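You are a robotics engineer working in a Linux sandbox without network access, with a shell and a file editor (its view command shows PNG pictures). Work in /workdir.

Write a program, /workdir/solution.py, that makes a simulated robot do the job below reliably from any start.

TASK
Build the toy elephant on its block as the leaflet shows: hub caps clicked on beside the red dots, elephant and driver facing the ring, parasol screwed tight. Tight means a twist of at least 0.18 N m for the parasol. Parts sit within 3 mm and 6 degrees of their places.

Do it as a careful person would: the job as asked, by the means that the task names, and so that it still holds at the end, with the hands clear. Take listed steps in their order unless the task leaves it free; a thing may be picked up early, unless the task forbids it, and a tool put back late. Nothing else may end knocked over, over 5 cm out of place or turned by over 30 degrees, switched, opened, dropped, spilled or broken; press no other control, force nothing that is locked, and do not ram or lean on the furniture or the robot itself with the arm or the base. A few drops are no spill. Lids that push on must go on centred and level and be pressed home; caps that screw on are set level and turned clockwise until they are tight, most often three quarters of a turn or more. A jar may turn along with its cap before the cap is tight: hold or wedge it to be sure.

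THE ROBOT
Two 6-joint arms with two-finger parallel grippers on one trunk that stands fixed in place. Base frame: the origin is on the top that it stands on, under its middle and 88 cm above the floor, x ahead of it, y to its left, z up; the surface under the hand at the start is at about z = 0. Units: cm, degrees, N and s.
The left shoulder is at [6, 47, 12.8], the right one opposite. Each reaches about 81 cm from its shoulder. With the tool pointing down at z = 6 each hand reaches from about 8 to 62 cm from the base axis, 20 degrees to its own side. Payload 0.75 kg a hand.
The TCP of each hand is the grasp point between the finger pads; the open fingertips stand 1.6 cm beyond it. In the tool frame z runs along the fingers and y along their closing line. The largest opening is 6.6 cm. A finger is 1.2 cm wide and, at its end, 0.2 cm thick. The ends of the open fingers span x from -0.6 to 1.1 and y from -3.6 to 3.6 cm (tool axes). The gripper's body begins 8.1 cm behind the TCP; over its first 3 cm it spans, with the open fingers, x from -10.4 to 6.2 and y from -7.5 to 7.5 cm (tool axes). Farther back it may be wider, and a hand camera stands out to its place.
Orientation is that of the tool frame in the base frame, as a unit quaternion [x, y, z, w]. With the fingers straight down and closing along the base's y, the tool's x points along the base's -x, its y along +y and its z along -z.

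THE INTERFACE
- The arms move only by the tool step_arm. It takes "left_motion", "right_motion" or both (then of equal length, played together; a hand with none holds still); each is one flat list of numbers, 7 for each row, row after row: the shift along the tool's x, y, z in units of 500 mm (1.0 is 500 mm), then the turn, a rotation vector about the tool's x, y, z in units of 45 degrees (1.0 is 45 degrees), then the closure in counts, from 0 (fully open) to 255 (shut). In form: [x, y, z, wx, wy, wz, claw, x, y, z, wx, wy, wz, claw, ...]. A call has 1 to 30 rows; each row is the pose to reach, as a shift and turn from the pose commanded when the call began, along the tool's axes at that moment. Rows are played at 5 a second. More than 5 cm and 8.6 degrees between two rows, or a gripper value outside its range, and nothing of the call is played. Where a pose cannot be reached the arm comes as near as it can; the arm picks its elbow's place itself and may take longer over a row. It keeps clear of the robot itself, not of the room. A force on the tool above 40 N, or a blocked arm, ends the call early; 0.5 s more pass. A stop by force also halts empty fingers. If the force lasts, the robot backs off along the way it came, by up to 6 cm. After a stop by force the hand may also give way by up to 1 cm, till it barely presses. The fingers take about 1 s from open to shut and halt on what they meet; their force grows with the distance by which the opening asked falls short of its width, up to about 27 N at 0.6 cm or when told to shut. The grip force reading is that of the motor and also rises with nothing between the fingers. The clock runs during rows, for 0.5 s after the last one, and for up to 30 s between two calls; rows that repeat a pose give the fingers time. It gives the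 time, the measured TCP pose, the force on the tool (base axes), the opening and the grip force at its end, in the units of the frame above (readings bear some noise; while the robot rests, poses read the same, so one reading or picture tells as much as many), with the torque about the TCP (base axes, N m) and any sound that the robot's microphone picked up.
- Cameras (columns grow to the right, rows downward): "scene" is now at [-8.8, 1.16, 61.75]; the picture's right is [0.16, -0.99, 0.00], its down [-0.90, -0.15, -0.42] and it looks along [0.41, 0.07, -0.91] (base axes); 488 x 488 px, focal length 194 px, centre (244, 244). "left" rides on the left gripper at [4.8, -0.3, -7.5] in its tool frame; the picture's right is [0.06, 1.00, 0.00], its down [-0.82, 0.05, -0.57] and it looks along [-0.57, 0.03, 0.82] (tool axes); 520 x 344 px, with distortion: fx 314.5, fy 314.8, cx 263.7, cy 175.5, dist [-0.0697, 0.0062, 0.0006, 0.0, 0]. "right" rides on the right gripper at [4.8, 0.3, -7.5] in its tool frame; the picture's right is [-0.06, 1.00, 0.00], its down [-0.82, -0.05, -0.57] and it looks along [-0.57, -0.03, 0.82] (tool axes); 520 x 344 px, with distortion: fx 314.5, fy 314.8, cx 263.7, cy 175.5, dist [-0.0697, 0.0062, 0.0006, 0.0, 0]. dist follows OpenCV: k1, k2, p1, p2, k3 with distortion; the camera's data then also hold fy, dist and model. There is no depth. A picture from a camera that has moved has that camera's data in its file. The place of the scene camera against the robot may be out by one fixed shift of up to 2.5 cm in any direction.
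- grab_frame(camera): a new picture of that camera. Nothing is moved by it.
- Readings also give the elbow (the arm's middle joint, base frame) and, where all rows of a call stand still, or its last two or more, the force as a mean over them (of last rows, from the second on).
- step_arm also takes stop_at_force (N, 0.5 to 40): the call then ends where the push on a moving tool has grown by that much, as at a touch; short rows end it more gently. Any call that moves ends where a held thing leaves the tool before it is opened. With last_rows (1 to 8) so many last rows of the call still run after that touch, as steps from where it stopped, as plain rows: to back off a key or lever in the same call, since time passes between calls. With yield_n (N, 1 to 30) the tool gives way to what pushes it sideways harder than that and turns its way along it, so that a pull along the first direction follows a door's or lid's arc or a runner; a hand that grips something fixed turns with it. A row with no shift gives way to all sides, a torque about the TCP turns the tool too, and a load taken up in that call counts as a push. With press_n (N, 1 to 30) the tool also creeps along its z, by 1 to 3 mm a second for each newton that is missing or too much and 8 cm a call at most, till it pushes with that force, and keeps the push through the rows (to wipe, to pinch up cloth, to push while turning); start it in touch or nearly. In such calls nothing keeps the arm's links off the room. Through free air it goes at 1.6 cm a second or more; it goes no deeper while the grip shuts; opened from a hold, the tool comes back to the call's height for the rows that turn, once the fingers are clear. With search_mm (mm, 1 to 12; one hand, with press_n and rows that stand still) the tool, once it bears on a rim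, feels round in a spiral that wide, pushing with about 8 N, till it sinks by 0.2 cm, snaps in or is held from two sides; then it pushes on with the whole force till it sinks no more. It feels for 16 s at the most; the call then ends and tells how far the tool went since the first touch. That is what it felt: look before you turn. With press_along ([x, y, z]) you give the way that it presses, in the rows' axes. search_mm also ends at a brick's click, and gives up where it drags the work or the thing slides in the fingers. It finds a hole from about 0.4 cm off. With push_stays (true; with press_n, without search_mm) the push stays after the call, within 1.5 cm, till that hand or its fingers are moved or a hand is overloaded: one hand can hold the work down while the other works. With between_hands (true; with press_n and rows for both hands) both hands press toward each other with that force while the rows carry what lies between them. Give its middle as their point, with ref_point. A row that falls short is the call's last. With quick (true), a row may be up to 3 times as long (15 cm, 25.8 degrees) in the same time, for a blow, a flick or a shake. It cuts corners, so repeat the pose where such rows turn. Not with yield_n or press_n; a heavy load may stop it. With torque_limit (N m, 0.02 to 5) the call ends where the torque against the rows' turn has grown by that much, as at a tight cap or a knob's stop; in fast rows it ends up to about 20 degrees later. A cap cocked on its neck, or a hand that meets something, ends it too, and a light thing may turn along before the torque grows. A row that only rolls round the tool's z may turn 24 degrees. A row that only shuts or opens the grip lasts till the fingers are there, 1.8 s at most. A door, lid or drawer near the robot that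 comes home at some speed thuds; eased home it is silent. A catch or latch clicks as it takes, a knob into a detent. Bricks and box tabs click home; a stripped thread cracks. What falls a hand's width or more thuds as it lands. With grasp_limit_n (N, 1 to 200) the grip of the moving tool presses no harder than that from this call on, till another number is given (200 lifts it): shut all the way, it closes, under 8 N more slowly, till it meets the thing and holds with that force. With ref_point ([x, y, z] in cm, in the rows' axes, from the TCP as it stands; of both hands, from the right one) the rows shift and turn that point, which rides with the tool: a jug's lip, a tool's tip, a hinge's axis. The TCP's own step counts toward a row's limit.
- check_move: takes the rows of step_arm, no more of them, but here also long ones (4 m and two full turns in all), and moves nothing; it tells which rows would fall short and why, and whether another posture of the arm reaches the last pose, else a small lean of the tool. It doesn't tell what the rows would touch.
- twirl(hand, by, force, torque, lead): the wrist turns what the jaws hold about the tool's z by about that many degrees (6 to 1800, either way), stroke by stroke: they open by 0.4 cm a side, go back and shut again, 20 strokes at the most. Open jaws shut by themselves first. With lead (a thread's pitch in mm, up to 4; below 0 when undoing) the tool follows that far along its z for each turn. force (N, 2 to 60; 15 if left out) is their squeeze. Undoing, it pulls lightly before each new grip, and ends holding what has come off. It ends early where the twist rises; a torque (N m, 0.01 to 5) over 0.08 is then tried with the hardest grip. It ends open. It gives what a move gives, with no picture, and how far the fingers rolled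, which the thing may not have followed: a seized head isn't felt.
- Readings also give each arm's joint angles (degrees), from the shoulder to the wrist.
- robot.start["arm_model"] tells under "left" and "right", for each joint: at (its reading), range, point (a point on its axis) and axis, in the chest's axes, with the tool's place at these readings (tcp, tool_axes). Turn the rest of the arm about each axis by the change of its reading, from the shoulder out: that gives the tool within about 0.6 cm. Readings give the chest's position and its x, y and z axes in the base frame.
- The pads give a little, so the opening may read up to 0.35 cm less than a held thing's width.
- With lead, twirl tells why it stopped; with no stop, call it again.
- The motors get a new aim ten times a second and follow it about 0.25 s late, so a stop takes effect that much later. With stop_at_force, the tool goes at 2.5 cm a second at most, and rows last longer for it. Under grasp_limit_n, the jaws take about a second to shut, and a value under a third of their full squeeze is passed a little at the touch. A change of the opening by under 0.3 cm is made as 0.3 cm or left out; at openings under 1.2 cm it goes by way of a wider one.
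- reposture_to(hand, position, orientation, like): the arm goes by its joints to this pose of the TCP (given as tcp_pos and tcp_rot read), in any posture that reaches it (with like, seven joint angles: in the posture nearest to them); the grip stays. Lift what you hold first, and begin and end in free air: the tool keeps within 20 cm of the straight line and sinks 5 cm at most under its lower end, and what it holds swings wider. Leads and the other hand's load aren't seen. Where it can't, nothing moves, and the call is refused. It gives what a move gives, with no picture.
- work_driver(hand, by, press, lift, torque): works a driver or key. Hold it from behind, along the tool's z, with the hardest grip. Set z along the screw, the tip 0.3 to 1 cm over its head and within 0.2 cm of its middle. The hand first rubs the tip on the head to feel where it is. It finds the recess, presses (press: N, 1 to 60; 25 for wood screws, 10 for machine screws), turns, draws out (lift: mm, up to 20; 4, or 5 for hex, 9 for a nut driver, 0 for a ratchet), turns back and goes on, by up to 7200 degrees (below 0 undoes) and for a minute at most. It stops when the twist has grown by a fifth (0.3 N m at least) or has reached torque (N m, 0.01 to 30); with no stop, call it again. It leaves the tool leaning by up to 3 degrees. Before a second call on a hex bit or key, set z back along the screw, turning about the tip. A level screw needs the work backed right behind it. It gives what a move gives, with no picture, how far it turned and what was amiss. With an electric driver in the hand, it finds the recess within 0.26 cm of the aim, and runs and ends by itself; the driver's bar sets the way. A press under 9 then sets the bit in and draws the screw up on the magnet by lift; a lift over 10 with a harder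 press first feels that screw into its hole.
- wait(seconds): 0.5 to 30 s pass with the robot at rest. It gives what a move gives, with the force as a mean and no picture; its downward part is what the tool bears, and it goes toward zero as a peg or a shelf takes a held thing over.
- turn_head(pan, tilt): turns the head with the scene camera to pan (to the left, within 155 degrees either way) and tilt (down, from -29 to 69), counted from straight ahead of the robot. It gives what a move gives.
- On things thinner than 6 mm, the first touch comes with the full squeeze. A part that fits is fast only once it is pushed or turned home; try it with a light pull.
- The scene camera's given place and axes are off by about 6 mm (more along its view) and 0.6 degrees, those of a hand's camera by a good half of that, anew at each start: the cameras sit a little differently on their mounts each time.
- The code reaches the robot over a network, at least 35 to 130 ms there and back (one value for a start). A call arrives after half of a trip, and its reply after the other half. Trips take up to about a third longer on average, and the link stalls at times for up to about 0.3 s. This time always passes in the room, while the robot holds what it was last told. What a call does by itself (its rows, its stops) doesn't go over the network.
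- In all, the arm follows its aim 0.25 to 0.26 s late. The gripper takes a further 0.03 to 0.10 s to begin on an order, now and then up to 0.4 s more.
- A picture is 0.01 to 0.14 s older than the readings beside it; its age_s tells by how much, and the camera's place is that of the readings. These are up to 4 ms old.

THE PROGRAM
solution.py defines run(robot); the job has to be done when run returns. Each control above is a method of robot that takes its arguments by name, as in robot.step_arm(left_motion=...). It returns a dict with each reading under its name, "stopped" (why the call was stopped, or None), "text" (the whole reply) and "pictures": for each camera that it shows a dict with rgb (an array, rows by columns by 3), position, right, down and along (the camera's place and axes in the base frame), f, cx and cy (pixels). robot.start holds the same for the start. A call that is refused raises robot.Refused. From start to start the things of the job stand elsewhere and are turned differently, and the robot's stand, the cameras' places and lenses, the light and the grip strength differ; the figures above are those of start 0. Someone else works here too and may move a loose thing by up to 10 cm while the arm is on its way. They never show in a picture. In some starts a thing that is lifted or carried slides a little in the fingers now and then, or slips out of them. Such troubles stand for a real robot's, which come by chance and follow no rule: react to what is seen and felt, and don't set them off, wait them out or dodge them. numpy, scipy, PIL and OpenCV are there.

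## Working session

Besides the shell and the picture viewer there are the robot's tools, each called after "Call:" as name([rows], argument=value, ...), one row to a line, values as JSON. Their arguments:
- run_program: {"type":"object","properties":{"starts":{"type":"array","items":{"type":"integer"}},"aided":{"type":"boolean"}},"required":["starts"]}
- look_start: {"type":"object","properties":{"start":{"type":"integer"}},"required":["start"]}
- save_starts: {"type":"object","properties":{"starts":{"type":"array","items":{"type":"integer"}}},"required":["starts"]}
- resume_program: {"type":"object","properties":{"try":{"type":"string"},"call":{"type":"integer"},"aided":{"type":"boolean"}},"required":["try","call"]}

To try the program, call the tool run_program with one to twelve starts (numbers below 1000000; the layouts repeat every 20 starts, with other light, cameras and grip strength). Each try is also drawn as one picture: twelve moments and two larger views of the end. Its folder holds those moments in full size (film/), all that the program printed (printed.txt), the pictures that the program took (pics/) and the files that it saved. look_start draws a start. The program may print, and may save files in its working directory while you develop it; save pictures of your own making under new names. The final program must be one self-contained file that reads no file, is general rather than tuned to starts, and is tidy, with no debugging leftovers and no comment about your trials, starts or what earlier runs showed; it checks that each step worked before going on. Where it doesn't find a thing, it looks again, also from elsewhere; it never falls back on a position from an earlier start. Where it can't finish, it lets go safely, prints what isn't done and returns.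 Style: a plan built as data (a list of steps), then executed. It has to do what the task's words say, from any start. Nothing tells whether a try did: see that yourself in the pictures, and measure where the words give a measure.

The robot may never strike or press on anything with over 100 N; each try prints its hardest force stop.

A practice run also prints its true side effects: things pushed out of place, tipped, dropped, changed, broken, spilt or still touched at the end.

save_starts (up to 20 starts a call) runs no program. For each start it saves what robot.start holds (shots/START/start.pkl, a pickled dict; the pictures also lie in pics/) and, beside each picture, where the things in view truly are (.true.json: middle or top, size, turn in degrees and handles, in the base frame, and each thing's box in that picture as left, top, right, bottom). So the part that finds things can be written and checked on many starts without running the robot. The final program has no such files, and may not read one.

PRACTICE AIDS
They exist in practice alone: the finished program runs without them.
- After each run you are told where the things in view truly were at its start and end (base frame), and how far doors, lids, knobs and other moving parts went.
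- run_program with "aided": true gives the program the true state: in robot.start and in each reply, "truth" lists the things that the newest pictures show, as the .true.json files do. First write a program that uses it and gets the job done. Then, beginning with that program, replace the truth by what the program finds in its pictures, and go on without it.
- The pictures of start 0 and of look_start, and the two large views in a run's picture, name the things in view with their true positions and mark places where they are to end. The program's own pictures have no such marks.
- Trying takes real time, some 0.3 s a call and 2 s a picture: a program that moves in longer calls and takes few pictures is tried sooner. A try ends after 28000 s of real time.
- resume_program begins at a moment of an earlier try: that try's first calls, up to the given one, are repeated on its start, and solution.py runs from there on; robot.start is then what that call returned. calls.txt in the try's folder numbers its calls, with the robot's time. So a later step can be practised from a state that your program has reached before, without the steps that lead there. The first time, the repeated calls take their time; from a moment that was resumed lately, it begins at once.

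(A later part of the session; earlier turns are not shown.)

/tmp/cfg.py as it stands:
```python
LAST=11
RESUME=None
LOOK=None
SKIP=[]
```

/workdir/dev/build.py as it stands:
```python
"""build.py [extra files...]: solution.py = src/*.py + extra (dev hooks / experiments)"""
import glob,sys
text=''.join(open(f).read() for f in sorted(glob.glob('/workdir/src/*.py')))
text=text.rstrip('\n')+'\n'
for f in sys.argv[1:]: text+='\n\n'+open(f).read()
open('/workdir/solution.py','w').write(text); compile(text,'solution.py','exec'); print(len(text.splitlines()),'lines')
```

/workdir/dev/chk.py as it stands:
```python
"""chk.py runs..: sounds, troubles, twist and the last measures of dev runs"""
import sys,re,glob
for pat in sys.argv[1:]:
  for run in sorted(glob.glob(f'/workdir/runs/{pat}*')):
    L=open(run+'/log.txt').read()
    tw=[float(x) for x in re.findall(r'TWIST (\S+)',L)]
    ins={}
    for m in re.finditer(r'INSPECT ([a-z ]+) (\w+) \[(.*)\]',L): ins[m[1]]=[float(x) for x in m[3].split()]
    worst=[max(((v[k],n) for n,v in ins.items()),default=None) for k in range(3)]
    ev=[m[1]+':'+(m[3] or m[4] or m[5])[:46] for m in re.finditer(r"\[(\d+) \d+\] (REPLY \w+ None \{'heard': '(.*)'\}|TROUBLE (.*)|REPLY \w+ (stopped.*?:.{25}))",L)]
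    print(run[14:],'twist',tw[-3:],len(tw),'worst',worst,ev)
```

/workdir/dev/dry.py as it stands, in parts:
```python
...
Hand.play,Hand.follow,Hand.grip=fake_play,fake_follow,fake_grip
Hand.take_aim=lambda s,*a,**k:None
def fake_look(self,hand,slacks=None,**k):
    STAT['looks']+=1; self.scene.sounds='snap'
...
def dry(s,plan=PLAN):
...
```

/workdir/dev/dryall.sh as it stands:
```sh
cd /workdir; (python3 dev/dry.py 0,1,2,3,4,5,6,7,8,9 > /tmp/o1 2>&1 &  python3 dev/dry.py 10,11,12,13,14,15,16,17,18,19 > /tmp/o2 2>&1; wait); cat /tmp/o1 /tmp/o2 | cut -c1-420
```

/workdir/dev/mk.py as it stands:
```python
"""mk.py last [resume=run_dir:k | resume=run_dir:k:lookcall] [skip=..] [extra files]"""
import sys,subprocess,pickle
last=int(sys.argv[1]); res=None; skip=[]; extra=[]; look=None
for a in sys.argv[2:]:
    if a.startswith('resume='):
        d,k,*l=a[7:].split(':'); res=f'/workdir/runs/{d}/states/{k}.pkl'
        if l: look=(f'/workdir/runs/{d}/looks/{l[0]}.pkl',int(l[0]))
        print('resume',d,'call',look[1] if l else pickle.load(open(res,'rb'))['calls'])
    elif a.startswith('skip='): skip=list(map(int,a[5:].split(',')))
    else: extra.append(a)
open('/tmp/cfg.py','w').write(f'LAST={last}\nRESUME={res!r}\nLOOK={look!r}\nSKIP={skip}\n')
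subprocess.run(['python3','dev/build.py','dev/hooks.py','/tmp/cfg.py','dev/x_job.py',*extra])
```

```bash
cd /workdir; python3 - <<'E'
s=open('dev/dry.py').read()
if "Hand.reply" not in s:
    s=s.replace("Hand.take_aim=lambda s,*a,**k:None","Hand.take_aim=lambda s,*a,**k:None\nHand.reply={'stopped':None}")
    open('dev/dry.py','w').write(s)
E
cat dev/truescene.py; cat dev/x_job.py; python3 dev/build.py; time bash dev/dryall.sh
```

```text
exec(open('/workdir/dev/replay.py').read())
def truths(s):
    out={}
    for c in ('scene','left','right'):
        for t in json.load(open(f'/workdir/shots/{s}/pics/000_{c}.true.json'))['things']: out[t['name']]=t
    return out
MAP={'leaflet':('toy elephant leaflet',90),'block':('toy cart',90),'rest':('axle rest',0),'rack':('wheel rack',180),'elephant':('brass elephant',90),'saddle':('red saddle',90),'holder':('parasol block',0),'seat':('round seat',0),'driver':('elephant driver',90),'parasol':('parasol',0)}
def true_scene(sc,s):
    tr=truths(s)
    for n,(k,dy) in MAP.items():
        th=sc[n]
        if k not in tr: print('missing',s,k); t=dict(centre=[tr['toy cart']['centre'][0]+6,-12,2],yaw=0,tilt=0)
        else: t=tr[k]
        pose=shift(*t['centre'][:2],0)@rz(t['yaw']+dy)@th.resting(Z)
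        if n=='block': pose=shift(.83,0,0)@pose
        if n=='parasol':
            if t['tilt']<10: sc.reset(th,sc['holder'],NESTS[n][1],spread_of(.01,.1)); th.found,th.new=True,False; continue
            pose=shift(*t['centre'][:2],0)@rz(t['yaw'])@ry(t['tilt'])@shift(-th.shape.middle); pose=shift(0,0,-apply(pose,th.shape.vertices)[:,2].min())@pose
        sc.reset(th,None,pose,spread_of(.01,.1)); th.found,th.new=True,False
    for n,v in NESTS.items():
        if n!='parasol': sc.reset(sc[n],sc[v[0]],v[1],spread_of(.01,.1)); sc[n].found,sc[n].new=True,False
def layout(s):
    """a world in layout s, from the truth or, where that is incomplete, from a run's own survey"""
    sc,L,R,eyes=world()
    if s in (1,7,13,18):
        fs=[f for f in sorted(glob.glob('/workdir/runs/*/states/surveyed.pkl')) if int(f.split('start')[1].split('/')[0])%20==s]
        if not fs: return None
        thaw(sc,pickle.load(open(fs[-1],'rb'))['scene'])
    else: true_scene(sc,s)
    for h in (L,R): h.linkage.offsets=np.zeros(6); h.tool.local=np.eye(4); h.take_pose(tool_pose(h.side,PARKED)); h.aim=PARKED
    return sc,L,R,eyes
def _mis(b, step):
    p, base = b.scene[step.part], b.scene[step.base]
    pose = inv(base.pose) @ p.pose
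    alike = min(look_alikes(p), key=lambda t: norm(twist_of(inv(step.seat @ t) @ pose)[3:]))
    off = apply(pose @ inv(alike), step.tip) - apply(step.seat, step.tip)
    _, _, cov = b.scene.relative(base, p)
    _, aside, _ = b.misfit(step, step.tip); return 'tip left %.2f' % b.misfit(step).left, 'aside', aside, 'rot', b.seat_pose(step)[:3,:3] @ twist_of(inv(step.seat) @ pose @ inv(alike))[3:]
    J = pose[:3, :3] @ adjoint(shift(-apply(inv(alike), step.tip)))[:3]
    return 'tip', off, 'sd', np.sqrt(np.diag(J @ cov @ J.T)), 'rot', step.seat[:3,:3] @ twist_of(inv(step.seat) @ pose @ inv(alike))[3:]
def _after_look(self, seen, b, hand, slacks=None, **k):
    st = DEV.step
    if st and DEV.job.scene[st.part].found and norm(DEV.job.scene[st.part].pose[:3,3] - (DEV.job.scene[st.base].pose @ st.seat)[:3,3]) < st.travel + 4:
        log('   ', *_mis(DEV.job, st))
wrap_method(Eyes, 'look', _after_look)
def _after_follow(self, r, b, path, pace=1.0, free=True, **k):
    log('move', self.side, 'rows/pace', pace, 'err', (tool_pose(self.side, self.joints) - tool_pose(self.side, path[-1]))[:3, 3], 'at', self.tool.pose[:3, 3], 'F', self.force, 'op %.2f' % self.opening, *(['TWIST %.2f' % (self.torque @ self.tool.pose[:3, 2] / self.tool.pose[2, 2]), 'Mz', self.torque[2]] if pace == 1.1 else []), *(['local', twist_of(self.held.local)] if self.held and 0 else []))
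wrap_method(Hand, 'follow', _after_follow)
wrap_method(Hand, 'grip', lambda self, r, b, opening, *a, **k: log('grip', self.side, '%.2f ->' % opening, self.opening, self.reply[self.side + '_grip_force']))
wrap_method(Handler, 'approach', None, lambda self, part, hold: log('PICK', part.name, hold.hand.side, 'cost %.1f' % hold.cost, 'lean', round(np.degrees(np.arctan2(-hold.grip.pose[0,2], -hold.grip.pose[2,2]))), 'z', (part.pose @ hold.turned @ hold.grip.pose)[:3, 2]))
def save_state(b, k):
    os.makedirs('states', exist_ok=True)
    pickle.dump(dict(scene=freeze(b.scene), start=DEV.start, k=k, calls=DEV.calls, eyes=b.eyes.finger_looks, done=set(b.done), reply={h.side: {a: v for a, v in h.reply.items() if a != 'pictures'} for h in b.hands}), open(f'states/{k}.pkl', 'wb'))
    log('STATE', k)
def begin(robot):
    robot = Spy(robot); DEV.step = None
    if RESUME:
        st = pickle.load(open(RESUME, 'rb')); robot.start = st['start']; DEV.calls = st['calls']
        if LOOK: st['scene'] = pickle.load(open(LOOK[0], 'rb'))['after']; DEV.calls = LOOK[1]
    DEV.start = robot.start
    b = DEV.job = Builder(robot, [s for k, s in enumerate(PLAN) if k not in SKIP and k < LAST])
    if RESUME:
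        thaw(b.scene, st['scene']); b.eyes.finger_looks = st['eyes']; b.done = {n for n in st.get('done', {s.part for s in PLAN[:st['k']]}) if n in b.steps}
        for h in b.hands: h.reply = st['reply'][h.side]
        real = Hand.take_aim
        Hand.take_aim = lambda self, joints, **o: real(self, self.joints)
    return b, 0
DEV.saved = 0
def _before_advance(self):
    save_state(self, DEV.saved); DEV.saved += 1
wrap_method(Builder, 'free_hands', None, _before_advance)
def _m(self, step): m = self.misfit(step); return np.array([m.left, norm(m.aside), m.turned])
def _before_step(self, step): DEV.step = step; log('STEP', step.part)
wrap_method(Builder, 'carry_out', lambda self, r, b, step: log('DONE', step.part, _m(self, step)), _before_step)
wrap_method(Builder, 'inspect', lambda self, r, b, step: log('INSPECT', step.part, self.scene[step.part].confirmed, _m(self, step)))
wrap_method(Eyes, 'confirm', lambda self, r, b, thing: log('CONFIRM', thing.name, r))
wrap_method(Eyes, 'hunt', None, lambda self, thing: log('HUNT', thing.name))
wrap_method(Handler, 'put_down', None, lambda self, hand, pose: log('PUT', hand.held.name, pose[:3, 3], pose[2, :3]))
wrap_method(Handler, 'slide_aside', None, lambda self, f, *a: log('SLIDE', f.name))
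_fit = Scene.fit
def _fit_logged(self, camera, picture, node, *a):
    r = _fit(self, camera, picture, node, *a)
    if camera.name == 'scene': log('headfit', node.name, '%.2f/%d' % (r[0].share, r[0].points))
    return r
Scene.fit = _fit_logged
def run(robot):
    try:
        b, first = begin(robot)
        undone = b.build(); log('END', undone, 'cpu %.0f' % time.process_time())
        print('undone', undone, 'calls', DEV.calls)
    except Exception:
        log(traceback.format_exc()); print(traceback.format_exc()[-300:])
DEV.trace = open('trace.pkl', 'wb')
def _after_play(self, r, b, aims, **k):
    pickle.dump(dict(call=DEV.calls, side=self.side, done=r, aim=np.array(self.aim), last=np.array(aims[-1]), first=np.array(aims[0]), n=len(aims), q=self.joints.copy(), F=self.force, M=np.array(self.reply[self.side + '_torque']), held=self.held and self.held.name, lag=self.lag.copy()), DEV.trace); DEV.trace.flush()
wrap_method(Hand, 'play', _after_play)
2413 lines
0 66s seat:l1/-40 faxle:l7/-100 eleph:l2/50 raxle:l1/-110 fwhee:r6/60 <l tight 0.02 3.00 glide/settle> <l tight -0.01 3.00 glide/brace> drive:r1/10 rwhee:r5/90 fcap:r5/80 <l tight 0.02 3.00 glide/brace> rcap:r5/-0 rcap:r1/60 eleph:r0/-0 saddl:l8/0 seat:l1/-40 study:True drive:l4/10 paras:r5/-120 screw l2/100 276 155
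1 47s faxle:l3/-100 rest:l0/-0 raxle:l2/-90 fwhee:r5/60 <l tight 0.01 3.00 glide/settle> <l tight -0.00 3.00 glide/brace> rwhee:r5/90 <l tight 0.02 3.00 glide/settle> <l tight -0.04 3.00 glide/brace> fcap:r4/80 <l tight 0.04 3.00 glide/brace> rcap:r5/-0 rcap:r1/60 eleph:l0/-0 saddl:l3/-30 seat:l2/30 study:True drive:r2/10 paras:r0/-10 screw l2/100 248 141
2 31s faxle:l1/-110 raxle:l1/-130 fwhee:r1/70 rwhee:r1/70 fcap:r2/70 <l tight 0.09 3.00 glide/brace> rcap:r3/60 <l tight 0.09 3.00 glide/brace> eleph:l1/-20 saddl:r2/-30 seat:l2/40 study:True drive:r3/-0 paras:r0/-20 screw r4/100 224 131
3 33s rest:l0/-0 faxle:l3/-100 eleph:l0/10 raxle:l1/-110 fwhee:r1/70 rwhee:r2/70 fcap:r2/70 rcap:r3/80 <l tight 0.03 3.00 glide/brace> eleph:l1/10 saddl:l1/-10 seat:l1/-40 study:True drive:r2/-10 paras:r2/-50 screw l2/100 244 141
4 32s faxle:l2/-100 eleph:l1/-30 raxle:l1/-130 fwhee:r1/70 rwhee:r1/60 fcap:r2/70 <l tight 0.09 3.00 glide/brace> rcap:r3/70 <l tight 0.09 3.00 glide/brace> eleph:r1/-20 saddl:r4/-20 seat:l0/-20 study:True drive:r1/-10 paras:r2/-50 screw r4/100 235 137
5 27s saddl:r2/-10 faxle:l2/-110 raxle:l1/-110 fwhee:r1/70 rwhee:r2/60 fcap:r2/70 <l tight 0.09 3.00 glide/brace> rcap:r3/80 <l tight 0.05 3.00 glide/brace> eleph:l1/-20 saddl:r1/-10 seat:l0/-20 study:True drive:r1/-10 paras:r3/-70 screw r4/100 236 137
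6 35s rest:l0/-0 faxle:l5/-110 raxle:l2/-90 fwhee:r3/80 <l tight 0.04 2.43 glide/brace> rwhee:r4/80 fcap:r3/80 <l tight 0.09 3.00 glide/brace> rcap:r7/70 eleph:l0/-0 saddl:l2/-10 seat:l1/-30 study:True drive:r1/10 paras:r2/-50 screw r2/100 228 135
7 30s faxle:l4/-100 eleph:l0/10 raxle:l1/-110 fwhee:r1/70 rwhee:r4/80 <l tight 0.03 2.43 glide/settle> <l tight 0.02 2.43 glide/brace> fcap:r3/80 <l tight 0.03 3.00 glide/brace> rcap:r5/80 <l tight 0.02 3.00 glide/brace> eleph:l1/10 saddl:l1/-10 seat:l1/-20 study:True drive:r3/-20 paras:r4/-110 screw l2/100 237 137
8 29s faxle:l4/-100 eleph:l1/10 raxle:l2/-100 fwhee:r1/70 rwhee:r1/60 fcap:r2/70 <l tight 0.09 3.00 glide/brace> rcap:r2/60 eleph:l1/10 saddl:l3/-30 seat:l0/-10 study:True drive:r2/-10 paras:r4/-100 screw l2/100 236 137
9 30s faxle:l5/-110 eleph:l0/-0 raxle:l2/-100 fwhee:r2/70 rwhee:r2/90 fcap:r3/80 <l tight 0.03 3.00 glide/brace> rcap:r4/80 <l tight 0.03 3.00 glide/brace> eleph:r2/50 saddl:l7/-0 seat:l1/-30 study:True drive:r1/-0 paras:r3/-90 screw r2/100 242 137
10 99s faxle:l2/-100 eleph:l1/-10 raxle:l1/-120 fwhee:r1/80 paras:r2/-70 rwhee:r1/60 fcap:r2/70 <l tight 0.09 3.00 glide/brace> rcap:r3/80 <l tight 0.02 3.00 glide/brace> eleph:r1/-20 saddl:l2/-20 seat:l0/-20 study:True drive:r6/0 study:True drive:r1/-10 paras:l2/30 screw r4/100 269 149
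11 34s faxle:l6/-100 eleph:l0/-0 raxle:l2/-90 fwhee:r3/70 rwhee:r3/60 fcap:r3/80 <l tight -0.03 2.52 glide/brace> <r tight 0.07 0.10 glide/push> <r tight 0.15 0.10 glide/let_go> rcap:r4/80 <l tight 0.02 3.00 glide/brace> eleph:l0/-0 saddl:l6/-20 seat:l0/-10 study:True drive:r1/10 paras:r2/30 screw r2/100 240 137
12 55s rest:l0/-0 faxle:l2/-110 raxle:l3/-100 fwhee:r1/70 drive:r3/-20 rwhee:r1/70 <l tight 0.01 3.00 glide/settle> <l tight -0.01 2.83 glide/brace> <r tight 0.05 -0.49 glide/push> <r tight 0.07 -0.49 glide/let_go> fcap:r3/80 <l tight 0.06 3.00 glide/brace> rcap:r4/80 <l tight 0.07 2.88 glide/brace> eleph:l4/-30 saddl:l5/-30 seat:l1/-30 study:True drive:r2/-20 paras:r0/-10 screw r2/100 252 141
13 54s faxle:l5/-110 eleph:l0/-0 drive:r5/3 raxle:l2/-100 fwhee:r3/80 <l tight 0.03 2.40 glide/settle> <l tight 0.01 2.40 glide/brace> rwhee:r4/80 fcap:r4/80 <l tight 0.03 3.00 glide/brace> rcap:r6/80 <l tight 0.03 3.00 glide/brace> eleph:l0/-0 saddl:l1/-10 seat:l1/-20 study:True drive:r1/10 paras:r3/-80 screw r2/100 250 143
14 30s faxle:l2/-110 eleph:r3/-60 raxle:l1/-130 fwhee:r1/70 rwhee:r1/70 fcap:r3/80 <l tight 0.05 3.00 glide/brace> rcap:r3/80 <l tight 0.02 3.00 glide/brace> eleph:l1/-20 saddl:l2/-30 seat:l0/-20 study:True drive:r1/-10 paras:r3/-70 screw r4/100 237 137
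15 28s rest:l0/-0 faxle:l2/-110 eleph:l1/-20 raxle:l1/-130 fwhee:r1/70 rwhee:r1/70 fcap:r2/70 <l tight 0.09 3.00 glide/brace> rcap:r3/80 <l tight 0.02 3.00 glide/brace> eleph:r1/-20 saddl:l3/30 seat:l0/-20 study:True drive:r1/-10 paras:r2/-50 screw r4/100 244 141
16 35s faxle:l2/-100 eleph:l1/-20 raxle:l1/-120 fwhee:r1/70 rwhee:r3/80 <l tight 0.05 2.43 glide/settle> <l tight 0.02 2.43 glide/brace> fcap:r3/80 <l tight 0.06 3.00 glide/brace> rcap:r4/90 rcap:r1/60 eleph:l1/-20 saddl:l2/-20 seat:l0/-20 study:True drive:r1/-10 paras:r3/-70 screw r4/100 247 143
17 41s faxle:l5/-110 raxle:l2/-100 rack:r2/-0 fwhee:r4/80 <l tight 0.04 2.43 glide/brace> rwhee:r3/90 fcap:r5/80 <l tight 0.10 2.90 glide/brace> rcap:r5/90 rcap:r1/70 <l tight 0.02 3.00 glide/brace> eleph:l0/-10 eleph:r0/-0 rest:l0/-0 saddl:l2/-50 saddl:r2/-30 seat:l0/-20 study:True drive:r1/-0 paras:r3/-80 screw r2/100 285 157
18 26s faxle:l5/-100 eleph:l1/20 raxle:l1/-120 fwhee:r2/70 rwhee:r1/60 fcap:r2/70 rcap:r3/70 <l tight 0.09 3.00 glide/brace> eleph:l1/20 saddl:l3/20 seat:l0/-10 study:True drive:r1/-0 paras:r2/-50 screw l2/100 229 137
19 29s faxle:l6/-100 <l tight 0.09 1.47 glide/settle> eleph:l0/-0 raxle:l3/-100 fwhee:r2/70 rwhee:r4/60 fcap:r3/80 <l tight 0.06 3.00 glide/brace> rcap:r6/60 eleph:l0/-0 saddl:l1/-10 seat:l1/-30 study:True drive:r2/-10 paras:r4/-70 screw r2/100 239 137
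real	7m11.117s
user	13m2.710s
sys	0m7.737s
```

```bash
cd /workdir; cp -r src /tmp/src_ctx13_a; python3 dev/mk.py 11
```

```text
2540 lines
```

Call:
run_program(starts=[129,116,117,118,119,120,121,122])

```text
start 129: the program ran to its end; ended at 1812 s after 848 calls; force stops 1, the hardest at 40 N; side effects: none; picture: runs/054_start129/film.png
truly, at the start (base frame, cm): wheeled axle middle [10.6, 13.8, 3.0], turned 88.0 degrees; spoked wheel middle [16.6, -17.7, 3.0], turned 0.0 degrees; wheeled axle middle [17.4, 13.6, 3.0], turned 88.0 degrees; spoked wheel middle [23.4, -17.7, 3.0], turned 0.0 degrees; brass elephant middle [30.4, 6.4, 5.0], turned -20.0 degrees; red saddle middle [36.4, 24.3, 1.7], turned 19.0 degrees; round seat middle [20.9, 32.6, 1.0], turned -107.0 degrees; elephant driver middle [35.9, -16.1, 2.0], turned 27.0 degrees; red hub cap middle [16.7, -23.9, 3.0], turned 1.0 degrees; red hub cap middle [23.5, -23.9, 3.0], turned 1.0 degrees; parasol middle [34.2, -25.4, 2.4], turned 36.0 degrees; toy elephant leaflet middle [49.0, -7.0, 13.3], turned -90.0 degrees; toy cart middle [21.8, -7.0, 4.7], turned -90.0 degrees; wheel rack middle [20.1, -20.7, 1.2], turned -90.0 degrees; axle rest middle [14.0, 13.9, 1.6], turned -92.0 degrees; parasol block middle [31.6, -32.0, 1.0], turned -90.0 degrees
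truly, at the end (base frame, cm): wheeled axle middle [18.2, -7.2, 4.3], turned 173.0 degrees; spoked wheel middle [26.8, -11.0, 4.2], turned 176.0 degrees; wheeled axle middle [27.0, -7.6, 4.3], turned -3.0 degrees; spoked wheel middle [18.0, -10.5, 4.2], turned 175.0 degrees; brass elephant middle [20.5, -6.8, 10.0], turned -95.0 degrees; red saddle middle [23.0, -6.9, 12.0], turned 88.0 degrees; round seat middle [23.1, -7.0, 14.7], turned 34.0 degrees; elephant driver middle [17.7, -6.6, 16.1], turned -96.0 degrees; red hub cap middle [26.7, -12.2, 4.3], turned 176.0 degrees; red hub cap middle [17.9, -11.8, 4.3], turned 176.0 degrees; parasol middle [23.0, -7.0, 17.9], turned -100.0 degrees; parasol block middle [31.6, -32.0, 1.0], turned -90.0 degrees; wheel rack middle [20.0, -20.6, 1.2], turned -90.0 degrees
Setback: the front axle does not sit in its place.
Setback: the rear axle has left the fingers.
Setback: the rear axle is not where it was.
Setback: the rear axle is nowhere to be seen.
Setback: the rear axle is nowhere to be seen.
undone [] calls 848

start 116: the program ran to its end; ended at 1567 s after 794 calls; force stops 0; side effects: none; picture: runs/054_start116/film.png
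truly, at the start (base frame, cm): wheeled axle middle [22.3, 17.3, 3.0], turned 84.0 degrees; spoked wheel middle [16.8, -10.1, 3.0], turned -26.0 degrees; wheeled axle middle [29.0, 16.6, 3.0], turned 84.0 degrees; spoked wheel middle [22.9, -13.2, 3.0], turned -26.0 degrees; brass elephant middle [44.0, 15.1, 5.0], turned -175.0 degrees; red saddle middle [32.0, 37.7, 1.7], turned 41.0 degrees; round seat middle [35.0, 29.1, 1.0], turned 0.0 degrees; elephant driver middle [33.3, -16.4, 2.0], turned -85.0 degrees; red hub cap middle [14.0, -15.7, 3.0], turned -26.0 degrees; red hub cap middle [20.1, -18.8, 3.0], turned -26.0 degrees; parasol middle [37.6, -33.3, 2.4], turned 178.0 degrees; axle rest middle [25.7, 17.1, 1.6], turned -96.0 degrees; toy cart middle [36.8, -2.0, 4.7], turned -90.0 degrees; wheel rack middle [18.6, -14.4, 1.2], turned -116.0 degrees; toy elephant leaflet middle [59.7, -0.8, 13.3], turned -87.0 degrees; parasol block middle [46.6, -27.0, 1.0], turned -90.0 degrees
truly, at the end (base frame, cm): wheeled axle middle [33.2, -2.2, 4.3], turned -4.0 degrees; spoked wheel middle [41.8, -5.9, 4.2], turned 124.0 degrees; wheeled axle middle [42.0, -2.6, 4.3], turned 123.0 degrees; spoked wheel middle [33.0, -5.5, 4.2], turned -7.0 degrees; brass elephant middle [35.5, -1.8, 10.0], turned -95.0 degrees; red saddle middle [38.0, -2.1, 12.0], turned -98.0 degrees; round seat middle [38.1, -2.1, 14.7], turned -124.0 degrees; elephant driver middle [32.7, -1.5, 16.1], turned -95.0 degrees; parasol middle [38.0, -2.0, 17.9], turned 36.0 degrees; parasol block middle [46.6, -27.0, 1.0], turned -90.0 degrees; axle rest middle [25.7, 17.1, 1.6], turned -96.0 degrees; wheel rack middle [18.5, -14.4, 1.2], turned -117.0 degrees
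Setback: the elephant is not where it was.
Setback: the left hand cannot reach there.
undone [] calls 794

start 117: the program ran to its end; ended at 881 s after 409 calls; force stops 2, the hardest at 40 N; side effects: none; picture: runs/054_start117/film.png
truly, at the start (base frame, cm): wheeled axle middle [14.4, 10.5, 3.0], turned 112.0 degrees; spoked wheel middle [13.1, -16.3, 3.0], turned -10.0 degrees; wheeled axle middle [20.7, 13.0, 3.0], turned 112.0 degrees; spoked wheel middle [19.8, -17.5, 3.0], turned -10.0 degrees; brass elephant middle [30.9, 16.1, 5.0], turned 2.0 degrees; red saddle middle [1.5, 13.4, 1.7], turned -95.0 degrees; round seat middle [37.7, 24.7, 1.0], turned 0.0 degrees; elephant driver middle [32.2, -21.2, 2.0], turned -162.0 degrees; red hub cap middle [12.0, -22.4, 3.0], turned -10.0 degrees; red hub cap middle [18.7, -23.6, 3.0], turned -10.0 degrees; parasol middle [37.0, -40.5, 2.4], turned -145.0 degrees; toy elephant leaflet middle [49.6, -7.8, 13.3], turned -90.0 degrees; toy cart middle [21.8, -7.0, 4.7], turned -90.0 degrees; axle rest middle [17.5, 11.9, 1.6], turned -68.0 degrees; wheel rack middle [16.0, -19.9, 1.2], turned -100.0 degrees; parasol block middle [31.6, -32.0, 1.0], turned -90.0 degrees
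truly, at the end (base frame, cm): wheeled axle middle [18.4, -6.8, 4.3], turned -90.0 degrees; spoked wheel middle [11.1, -17.1, 3.0], turned -11.0 degrees; wheeled axle middle [27.1, -7.0, 4.3], turned -5.0 degrees; spoked wheel middle [27.0, 21.1, 0.5], turned -142.0 degrees; brass elephant middle [35.8, 0.4, 5.0], turned -179.0 degrees; red saddle middle [1.5, 13.4, 1.7], turned -95.0 degrees; round seat middle [37.7, 24.7, 1.0], turned 0.0 degrees; elephant driver middle [32.2, -21.2, 2.0], turned -162.0 degrees; red hub cap middle [10.0, -23.2, 3.0], turned -10.0 degrees; red hub cap middle [16.7, -24.5, 3.0], turned -10.0 degrees; parasol middle [37.0, -40.5, 2.4], turned -145.0 degrees; parasol block middle [31.6, -32.0, 1.0], turned -90.0 degrees; wheel rack middle [14.0, -20.7, 1.2], turned -101.0 degrees
Setback: the front axle does not sit in its place.
Setback: the left hand met something.
Setback: the left hand cannot get behind the front axle.
Setback: the left hand cannot get behind the front axle.
Setback: the left hand cannot get behind the front axle.
Setback: the left hand cannot get behind the front axle.
Setback: the left hand cannot get behind the front axle.
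Setback: the left hand cannot get behind the front axle.
Setback: the left hand cannot get behind the front axle.
undone ['front axle', 'rear axle', 'front wheel', 'rear wheel', 'front cap', 'rear cap', 'elephant', 'saddle', 'seat', 'driver', 'parasol'] calls 409

start 118: the program ran to its end; ended at 888 s after 343 calls; force stops 0; side effects: none; picture: runs/054_start118/film.png
truly, at the start (base frame, cm): wheeled axle middle [11.2, 25.3, 3.0], turned 53.0 degrees; spoked wheel middle [16.2, -5.2, 3.0], turned 5.0 degrees; wheeled axle middle [16.6, 21.2, 3.0], turned 53.0 degrees; spoked wheel middle [23.0, -4.6, 3.0], turned 5.0 degrees; brass elephant middle [35.9, 20.1, 5.0], turned -15.0 degrees; red saddle middle [26.1, 41.4, 1.7], turned 72.0 degrees; round seat middle [48.5, 31.8, 1.0], turned 115.0 degrees; elephant driver middle [39.5, -10.4, 2.0], turned 93.0 degrees; parasol middle [23.6, -33.5, 2.4], turned 62.0 degrees; toy cart middle [26.8, 3.0, 4.7], turned -90.0 degrees; wheel rack middle [20.0, -7.9, 1.2], turned -85.0 degrees; toy elephant leaflet middle [54.0, -1.4, 13.3], turned -92.0 degrees; parasol block middle [36.6, -22.0, 1.0], turned -90.0 degrees; axle rest middle [14.0, 23.4, 1.6], turned -127.0 degrees
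truly, at the end (base frame, cm): wheeled axle middle [23.2, 2.5, 4.3], turned 0.0 degrees; spoked wheel middle [16.2, -5.2, 3.0], turned 5.0 degrees; wheeled axle middle [32.0, 2.5, 4.3], turned 0.0 degrees; spoked wheel middle [24.6, -2.5, 1.7], turned 76.0 degrees; brass elephant middle [11.4, 6.2, 5.0], turned -30.0 degrees; red saddle middle [26.1, 41.4, 1.7], turned 72.0 degrees; round seat middle [48.5, 31.8, 1.0], turned 115.0 degrees; elephant driver middle [40.5, -13.3, 0.8], turned -102.0 degrees; red hub cap middle [16.8, -11.4, 3.0], turned 6.0 degrees; parasol middle [23.6, -33.5, 2.4], turned 62.0 degrees; parasol block middle [36.6, -22.0, 1.0], turned -90.0 degrees; axle rest middle [14.1, 23.4, 1.6], turned -127.0 degrees
Setback: the left hand was stopped on its way.
Setback: the front wheel does not sit in its place.
Setback: the front wheel is not where it was.
Setback: the front wheel is not where it was.
Setback: the front wheel is not where it was.
Setback: the front wheel is not where it was.
Setback: the front wheel is not where it was.
Setback: the front wheel is not where it was.
undone ['front wheel', 'rear wheel', 'front cap', 'rear cap', 'elephant', 'saddle', 'seat', 'driver', 'parasol'] calls 343

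start 119: the program ran to its end; ended at 1903 s after 926 calls; force stops 1, the hardest at 40 N; side effects: none; picture: runs/054_start119/film.png
truly, at the start (base frame, cm): wheeled axle middle [7.1, 15.3, 3.0], turned 96.0 degrees; spoked wheel middle [7.4, -12.7, 3.0], turned 17.0 degrees; wheeled axle middle [13.9, 16.0, 3.0], turned 96.0 degrees; spoked wheel middle [13.9, -10.8, 3.0], turned 17.0 degrees; brass elephant middle [35.8, 17.3, 5.0], turned 24.0 degrees; red saddle middle [35.0, 35.3, 1.7], turned -180.0 degrees; round seat middle [16.9, 29.3, 1.0], turned 15.0 degrees; elephant driver middle [39.3, -1.8, 2.0], turned 47.0 degrees; parasol middle [19.8, -33.7, 2.4], turned 158.0 degrees; toy cart middle [26.8, -2.0, 4.7], turned -90.0 degrees; toy elephant leaflet middle [54.8, -3.4, 13.3], turned -89.0 degrees; wheel rack middle [11.6, -14.6, 1.2], turned -73.0 degrees; parasol block middle [36.6, -27.0, 1.0], turned -90.0 degrees; axle rest middle [10.5, 15.8, 1.6], turned -84.0 degrees
truly, at the end (base frame, cm): wheeled axle middle [23.2, -2.2, 4.3], turned -4.0 degrees; spoked wheel middle [31.8, -6.0, 4.2], turned 176.0 degrees; wheeled axle middle [32.0, -2.6, 4.3], turned -4.0 degrees; spoked wheel middle [23.0, -5.5, 4.2], turned -5.0 degrees; brass elephant middle [25.5, -1.8, 10.0], turned -95.0 degrees; red saddle middle [28.1, -2.0, 12.0], turned 82.0 degrees; round seat middle [28.1, -2.0, 14.7], turned 152.0 degrees; elephant driver middle [22.8, -1.6, 16.1], turned -96.0 degrees; red hub cap middle [31.7, -7.2, 4.3], turned -4.0 degrees; parasol middle [28.0, -2.0, 17.9], turned 103.0 degrees; parasol block middle [36.6, -27.0, 1.0], turned -90.0 degrees
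Setback: the rear cap does not click on.
Setback: the rear cap does not click on.
Setback: the right hand was stopped on its way.
Setback: no hand reaches the rear cap or its place.
Setback: the rear cap is not where it was.
undone [] calls 926

start 120: the program ran to its end; ended at 1446 s after 718 calls; force stops 0; side effects: none; picture: runs/054_start120/film.png
truly, at the start (base frame, cm): wheeled axle middle [12.8, 26.3, 3.0], turned 66.0 degrees; spoked wheel middle [10.3, -12.8, 3.0], turned -25.0 degrees; wheeled axle middle [19.0, 23.6, 3.0], turned 66.0 degrees; spoked wheel middle [16.4, -15.7, 3.0], turned -25.0 degrees; brass elephant middle [33.0, 19.7, 5.0], turned -12.0 degrees; red saddle middle [20.0, 43.8, 1.7], turned -163.0 degrees; round seat middle [18.6, 11.6, 1.0], turned 5.0 degrees; elephant driver middle [27.0, -4.2, 2.0], turned 125.0 degrees; red hub cap middle [7.7, -18.5, 3.0], turned -25.0 degrees; red hub cap middle [13.8, -21.4, 3.0], turned -25.0 degrees; parasol middle [28.5, -26.8, 3.0], turned -165.0 degrees; axle rest middle [16.0, 25.1, 1.6], turned -114.0 degrees; toy cart middle [21.8, 3.0, 4.7], turned -90.0 degrees; toy elephant leaflet middle [48.7, 3.6, 13.3], turned -90.0 degrees; parasol block middle [36.8, -24.2, 1.0], turned -119.0 degrees
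truly, at the end (base frame, cm): wheeled axle middle [18.2, 2.7, 4.3], turned -3.0 degrees; spoked wheel middle [26.9, -1.0, 4.2], turned 0.0 degrees; wheeled axle middle [27.0, 2.4, 4.3], turned 177.0 degrees; spoked wheel middle [18.1, -0.6, 4.2], turned -3.0 degrees; brass elephant middle [20.6, 3.1, 10.0], turned -94.0 degrees; red saddle middle [23.0, 2.9, 12.0], turned -90.0 degrees; round seat middle [23.1, 2.9, 14.7], turned 1.0 degrees; elephant driver middle [17.8, 3.3, 16.1], turned -93.0 degrees; red hub cap middle [26.8, -2.2, 4.3], turned 177.0 degrees; parasol middle [23.1, 2.9, 17.9], turned -78.0 degrees; parasol block middle [36.8, -24.2, 1.0], turned -119.0 degrees; axle rest middle [16.0, 25.1, 1.6], turned -114.0 degrees; wheel rack middle [12.2, -17.0, 1.2], turned -115.0 degrees
Setback: the elephant is not where it was.
undone [] calls 718

start 121: the program ran to its end; ended at 1184 s after 614 calls; force stops 0; side effects: none; picture: runs/054_start121/film.png
truly, at the start (base frame, cm): wheeled axle middle [23.8, 14.8, 3.0], turned 121.0 degrees; spoked wheel middle [11.0, -14.7, 3.0], turned -12.0 degrees; wheeled axle middle [29.6, 18.4, 3.0], turned 121.0 degrees; spoked wheel middle [17.7, -16.1, 3.0], turned -12.0 degrees; brass elephant middle [36.1, 36.0, 5.0], turned 103.0 degrees; red saddle middle [21.3, 33.7, 1.7], turned -173.0 degrees; round seat middle [12.2, 30.2, 1.0], turned 162.0 degrees; elephant driver middle [22.7, -8.4, 2.0], turned -107.0 degrees; red hub cap middle [9.8, -20.8, 3.0], turned -11.0 degrees; red hub cap middle [16.4, -22.2, 3.0], turned -11.0 degrees; parasol middle [32.0, -18.6, 4.4], turned -104.0 degrees; axle rest middle [26.6, 16.8, 1.6], turned -59.0 degrees; toy cart middle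 [21.8, 3.0, 4.7], turned -90.0 degrees; parasol block middle [32.0, -18.6, 1.0], turned -104.0 degrees; toy elephant leaflet middle [49.9, -1.9, 13.3], turned -90.0 degrees
truly, at the end (base frame, cm): wheeled axle middle [18.2, 2.8, 4.3], turned 174.0 degrees; spoked wheel middle [26.8, -1.0, 4.2], turned 176.0 degrees; wheeled axle middle [27.0, 2.4, 4.3], turned 176.0 degrees; spoked wheel middle [18.0, -0.5, 4.2], turned -7.0 degrees; brass elephant middle [20.5, 3.2, 10.0], turned -95.0 degrees; red saddle middle [23.1, 3.0, 12.0], turned -92.0 degrees; round seat middle [23.1, 3.0, 14.7], turned -162.0 degrees; elephant driver middle [17.8, 3.4, 16.1], turned -94.0 degrees; red hub cap middle [26.7, -2.2, 4.3], turned 176.0 degrees; parasol middle [23.0, 3.0, 17.9], turned -166.0 degrees; axle rest middle [23.7, 19.7, 1.6], turned -59.0 degrees; parasol block middle [32.0, -18.6, 1.0], turned -104.0 degrees; wheel rack middle [13.7, -18.4, 1.2], turned -102.0 degrees
undone [] calls 614

start 122: the program ran to its end; ended at 1465 s after 760 calls; force stops 0; side effects: none; picture: runs/054_start122/film.png
truly, at the start (base frame, cm): wheeled axle middle [33.1, 16.6, 3.0], turned 92.0 degrees; spoked wheel middle [21.9, -22.0, 3.0], turned 34.0 degrees; wheeled axle middle [39.9, 16.8, 3.0], turned 92.0 degrees; spoked wheel middle [27.5, -18.2, 3.0], turned 34.0 degrees; brass elephant middle [53.9, 28.5, 5.0], turned -76.0 degrees; red saddle middle [17.3, 5.2, 1.7], turned 25.0 degrees; round seat middle [19.2, 35.9, 1.0], turned 179.0 degrees; elephant driver middle [40.2, -12.8, 2.0], turned 145.0 degrees; red hub cap middle [25.3, -27.1, 3.0], turned 34.0 degrees; red hub cap middle [31.0, -23.4, 3.0], turned 34.0 degrees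; parasol middle [41.8, -27.7, 4.4], turned -101.0 degrees; toy cart middle [36.8, -2.0, 4.7], turned -90.0 degrees; wheel rack middle [26.4, -22.5, 1.2], turned -56.0 degrees; axle rest middle [36.5, 16.9, 1.6], turned -88.0 degrees; toy elephant leaflet middle [63.7, -9.1, 13.3], turned -88.0 degrees; parasol block middle [41.8, -27.7, 1.0], turned -101.0 degrees
truly, at the end (base frame, cm): wheeled axle middle [33.2, -2.2, 4.3], turned -4.0 degrees; spoked wheel middle [41.8, -6.0, 4.2], turned 176.0 degrees; spoked wheel middle [33.0, -5.6, 4.2], turned -4.0 degrees; brass elephant middle [35.5, -1.8, 10.0], turned -95.0 degrees; red saddle middle [38.0, -1.9, 12.0], turned -97.0 degrees; round seat middle [38.0, -2.1, 14.7], turned -81.0 degrees; elephant driver middle [32.7, -1.6, 16.1], turned -92.0 degrees; red hub cap middle [41.7, -7.2, 4.3], turned -4.0 degrees; parasol middle [38.0, -2.0, 17.9], turned 62.0 degrees; parasol block middle [41.8, -27.7, 1.0], turned -101.0 degrees; wheel rack middle [26.3, -22.6, 1.2], turned -56.0 degrees; axle rest middle [36.4, 16.9, 1.6], turned -88.0 degrees
Setback: the rear axle does not go in.
undone [] calls 760
```

```bash
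cd /workdir; python3 dev/chk.py 054; cat dev/lg.sh dev/show.py; grep -n "STEP\|TROUBLE\|PICK\|PUT\|SLIDE\|STATE\|INSPECT\|DONE\|REPLY\|HUNT\|CONFIRM" runs/054_start117/log.txt | cut -c1-170 | sed -n '1,90p'
```

```text
054_start116 twist [0.41, 0.53, 0.67] 70 worst [(0.08, 'rear wheel'), (0.13, 'rear wheel'), (3.72, 'saddle')] ['48:the elephant is not where it was', '247:snap', '325:snap', '360:the left hand cannot reach there']
054_start117 twist [] 0 worst [(1.1, 'front axle'), (0.1, 'front axle'), (1.59, 'front axle')] ['38:stopped in row 15 (left hand): the force on th', '45:the front axle does not sit in its place', '57:stopped in row 6 (left hand): the force on the', '59:the left hand met something', '231:the left hand cannot get behind the front axle', '258:the left hand cannot get behind the front axle', '286:the left hand cannot get behind the front axle', '313:the left hand cannot get behind the front axle', '340:the left hand cannot get behind the front axle', '369:the left hand cannot get behind the front axle', '395:the left hand cannot get behind the front axle']
054_start118 twist [] 0 worst [(3.15, 'front wheel'), (0.59, 'front wheel'), (19.23, 'front wheel')] ['97:stopped in row 11 (left hand): the held thing ', '99:the left hand was stopped on its way', '235:the front wheel does not sit in its place', '256:the front wheel is not where it was', '274:the front wheel is not where it was', '290:the front wheel is not where it was', '307:the front wheel is not where it was', '325:the front wheel is not where it was', '342:the front wheel is not where it was']
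054_start119 twist [0.29, 0.62, 0.65] 68 worst [(0.21, 'front wheel'), (0.13, 'front wheel'), (3.64, 'saddle')] ['234:snap', '293:stopped in row 5 (right hand): the force on th', '300:the rear cap does not click on', '369:the rear cap does not click on', '397:stopped in row 9 (right hand): the held thing ', '399:the right hand was stopped on its way', '406:no hand reaches the rear cap or its place', '457:the rear cap is not where it was', '545:snap']
054_start120 twist [0.4, 0.46, 0.53] 62 worst [(0.1, 'parasol'), (0.11, 'rear wheel'), (3.32, 'saddle')] ['66:the elephant is not where it was', '272:snap', '350:snap']
054_start121 twist [0.37, 0.42, 0.6] 63 worst [(0.13, 'front wheel'), (0.11, 'saddle'), (3.04, 'front wheel')] ['206:snap', '264:snap']
054_start122 twist [0.45, 0.62, 0.74] 66 worst [(0.18, 'front wheel'), (0.14, 'rear wheel'), (2.74, 'saddle')] ['117:the rear axle does not go in', '307:snap', '365:snap']
054_start129 twist [0.29, 0.37, 0.48] 61 worst [(0.14, 'front wheel'), (0.16, 'seat'), (2.54, 'saddle')] ['40:stopped in row 14 (left hand): the force on th', '47:the front axle does not sit in its place', '112:stopped in row 11 (left hand): the held thing ', '114:the rear axle has left the fingers', '122:the rear axle is not where it was', '172:the rear axle is nowhere to be seen', '217:the rear axle is nowhere to be seen', '414:snap', '474:snap']
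#!/bin/bash
# lg.sh run from to : the log, with the look lines cut to the parts that matter
awk -v a=${2:-0} -v b=${3:-99999} '{n=substr($1,2)+0; if (substr($1,1,1)=="[" && n>=a && n<=b) print}' /workdir/runs/$1/log.txt | python3 -c "
import sys,re
keep=sys.argv[1].split(',') if len(sys.argv)>1 and sys.argv[1] else None
for l in sys.stdin:
    l=re.sub(r' +',' ',l.rstrip()).replace('[ ','[').replace('rows/pace ','').replace('right','R').replace('left','L').replace('front_','f').replace('rear_','r')
    if ' look ' in l:
        w=l.split(); l=' '.join(w[:4]+[x for x in w[4:-2] if not x.endswith('?') and (x.endswith('!') or keep is None or any(k in x for k in keep))])
    print(l[:210])
" "$4"
"""show.py run call[,call..] [things] : the looks with the fitted models drawn over them"""
exec(open('/workdir/dev/replay.py').read())
run=sys.argv[1]; calls=sys.argv[2].split(','); names=sys.argv[3].replace('_',' ').split(',') if len(sys.argv)>3 and sys.argv[3]!='-' else None
scale=int(sys.argv[4]) if len(sys.argv)>4 else 2
crop=tuple(map(int,sys.argv[5].split(','))) if len(sys.argv)>5 else None
ims=[]
for c in calls:
    sc,L,R,eyes,cam,p,d=load(f'/workdir/runs/{run}/looks/{c}.pkl','after')
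    view=inv(cam.pose)
    allb=sc.bodies(cam)
    if names==['none']: bodies=[]; 
    elif names: bodies=[b for n in names for b in allb if (n=='fingers' and b[0] is sc.hands[d['side']].fingers and np.allclose(b[1],view@sc.hands[d['side']].tool.pose)) or (n!='fingers' and b[0] is sc[n].shape and np.allclose(b[1],view@sc[n].pose))]
    else: bodies=allb
    im=overlay(p,bodies,scale,crop,[b for b in allb if all(b is not x for x in bodies)]) if bodies else Image.fromarray(p.rgb).resize((p.width*scale,p.height*scale),Image.BICUBIC).rotate(180)
    ImageDraw.Draw(im).text((4,4),c,fill=(255,255,0)); ims.append(im)
cols=max(1,min(len(ims),2100//ims[0].width)); rows=-(-len(ims)//cols)
S=Image.new('RGB',(cols*ims[0].width,rows*ims[0].height))
for k,im in enumerate(ims): S.paste(im,(k%cols*ims[0].width,k//cols*ims[0].height))
S.save('/tmp/a.png')
1:[2 4] STATE 0
14:[6 16] CONFIRM parasol True
17:[8 20] CONFIRM rack True
21:[12 35] CONFIRM saddle True
24:[14 41] CONFIRM elephant True
25:[14 41] STEP front axle
26:[14 41] PICK front axle left cost 4.6 lean -110 z [-0.03 -0.4  -0.92]
55:[38 83] REPLY step_arm stopped in row 15 (left hand): the force on the tool passed its limit at 40 N (the readings are from after the stop); the commanded pose is now 
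63:[45 91] INSPECT front axle True [1.15 0.08 1.15]
64:[45 91] TROUBLE the front axle does not sit in its place
65:[45 91] STATE 1
78:[50 106] CONFIRM saddle True
79:[50 106] INSPECT front axle True [1.15 0.08 1.14]
80:[50 106] STEP front axle
81:[50 106] PICK front axle left cost 3.8 lean -130 z [-0.14 -0.66 -0.74]
90:[57 122] REPLY step_arm stopped in row 6 (left hand): the force on the tool passed its limit at 40 N (the readings are from after the stop); the commanded pose is now 
92:[59 123] TROUBLE the left hand met something
93:[59 123] STATE 2
105:[63 133] INSPECT front axle True [1.1  0.1  1.59]
106:[63 133] STEP front axle
107:[63 133] SLIDE rest
108:[63 133] PICK rest left cost 0.0 lean 0 z [-0. -0. -1.]
125:[76 158] PICK elephant left cost 0.4 lean -10 z [-0.    0.17 -0.99]
140:[87 179] PUT elephant [36.   -2.35  0.5 ] [0. 0. 1.]
152:[98 205] PICK front axle left cost 3.4 lean -130 z [-0.49 -0.67 -0.56]
201:[136 272] DONE front axle [0.69 0.09 0.59]
202:[136 272] STATE 3
216:[141 285] CONFIRM seat True
217:[141 285] STEP rear axle
218:[141 285] PICK elephant right cost 0.0 lean 0 z [ 0.01  0.   -1.  ]
235:[157 318] PUT elephant [36.   -2.35  0.5 ] [0. 0. 1.]
245:[167 334] PICK rear axle left cost 3.2 lean -100 z [-0.26 -0.28 -0.92]
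287:[202 398] DONE rear axle [0.67 0.08 1.33]
288:[202 398] STATE 4
299:[205 406] STEP front wheel
300:[205 406] SLIDE rack
301:[205 406] PICK rack right cost 1.6 lean 0 z [-0. -0. -1.]
314:[218 428] PICK front wheel right cost 3.6 lean 70 z [ 0.07  0.32 -0.94]
329:[231 451] TROUBLE the left hand cannot get behind the front axle
330:[231 451] STATE 5
331:[231 451] PUT front wheel [ 9.   -3.    2.38] [1. 0. 0.]
350:[244 482] STEP front wheel
351:[244 482] PICK front wheel right cost 5.3 lean 60 z [-0.51 -0.43 -0.75]
365:[258 512] TROUBLE the left hand cannot get behind the front axle
366:[258 512] STATE 6
367:[258 512] PUT front wheel [ 9.   -3.    2.38] [1. 0. 0.]
387:[272 546] STEP front wheel
388:[272 546] PICK front wheel right cost 5.7 lean 70 z [-0.35  0.32 -0.88]
402:[286 577] TROUBLE the left hand cannot get behind the front axle
403:[286 577] STATE 7
404:[286 577] PUT front wheel [ 9.   -3.    2.38] [1. 0. 0.]
422:[298 606] STEP front wheel
423:[298 606] PICK front wheel right cost 5.7 lean 70 z [-0.35  0.33 -0.88]
437:[313 646] TROUBLE the left hand cannot get behind the front axle
438:[313 646] STATE 8
439:[313 646] PUT front wheel [ 9.   -3.    2.38] [1. 0. 0.]
458:[327 685] STEP front wheel
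459:[327 685] PICK front wheel right cost 5.7 lean 70 z [-0.35  0.3  -0.89]
473:[340 716] TROUBLE the left hand cannot get behind the front axle
474:[340 716] STATE 9
475:[340 716] PUT front wheel [ 9.   -3.    2.38] [1. 0. 0.]
494:[353 746] STEP front wheel
495:[353 746] PICK front wheel right cost 6.6 lean 60 z [-0.51 -0.42 -0.75]
511:[369 781] TROUBLE the left hand cannot get behind the front axle
512:[369 781] STATE 10
513:[369 781] PUT front wheel [9.   3.   2.38] [1. 0. 0.]
531:[381 810] STEP front wheel
532:[381 810] PICK front wheel right cost 2.5 lean 50 z [-0.65  0.01 -0.76]
547:[395 842] TROUBLE the left hand cannot get behind the front axle
548:[395 842] STATE 11
549:[395 842] PUT front wheel [27.  21.   1.5] [0. 0. 1.]
```

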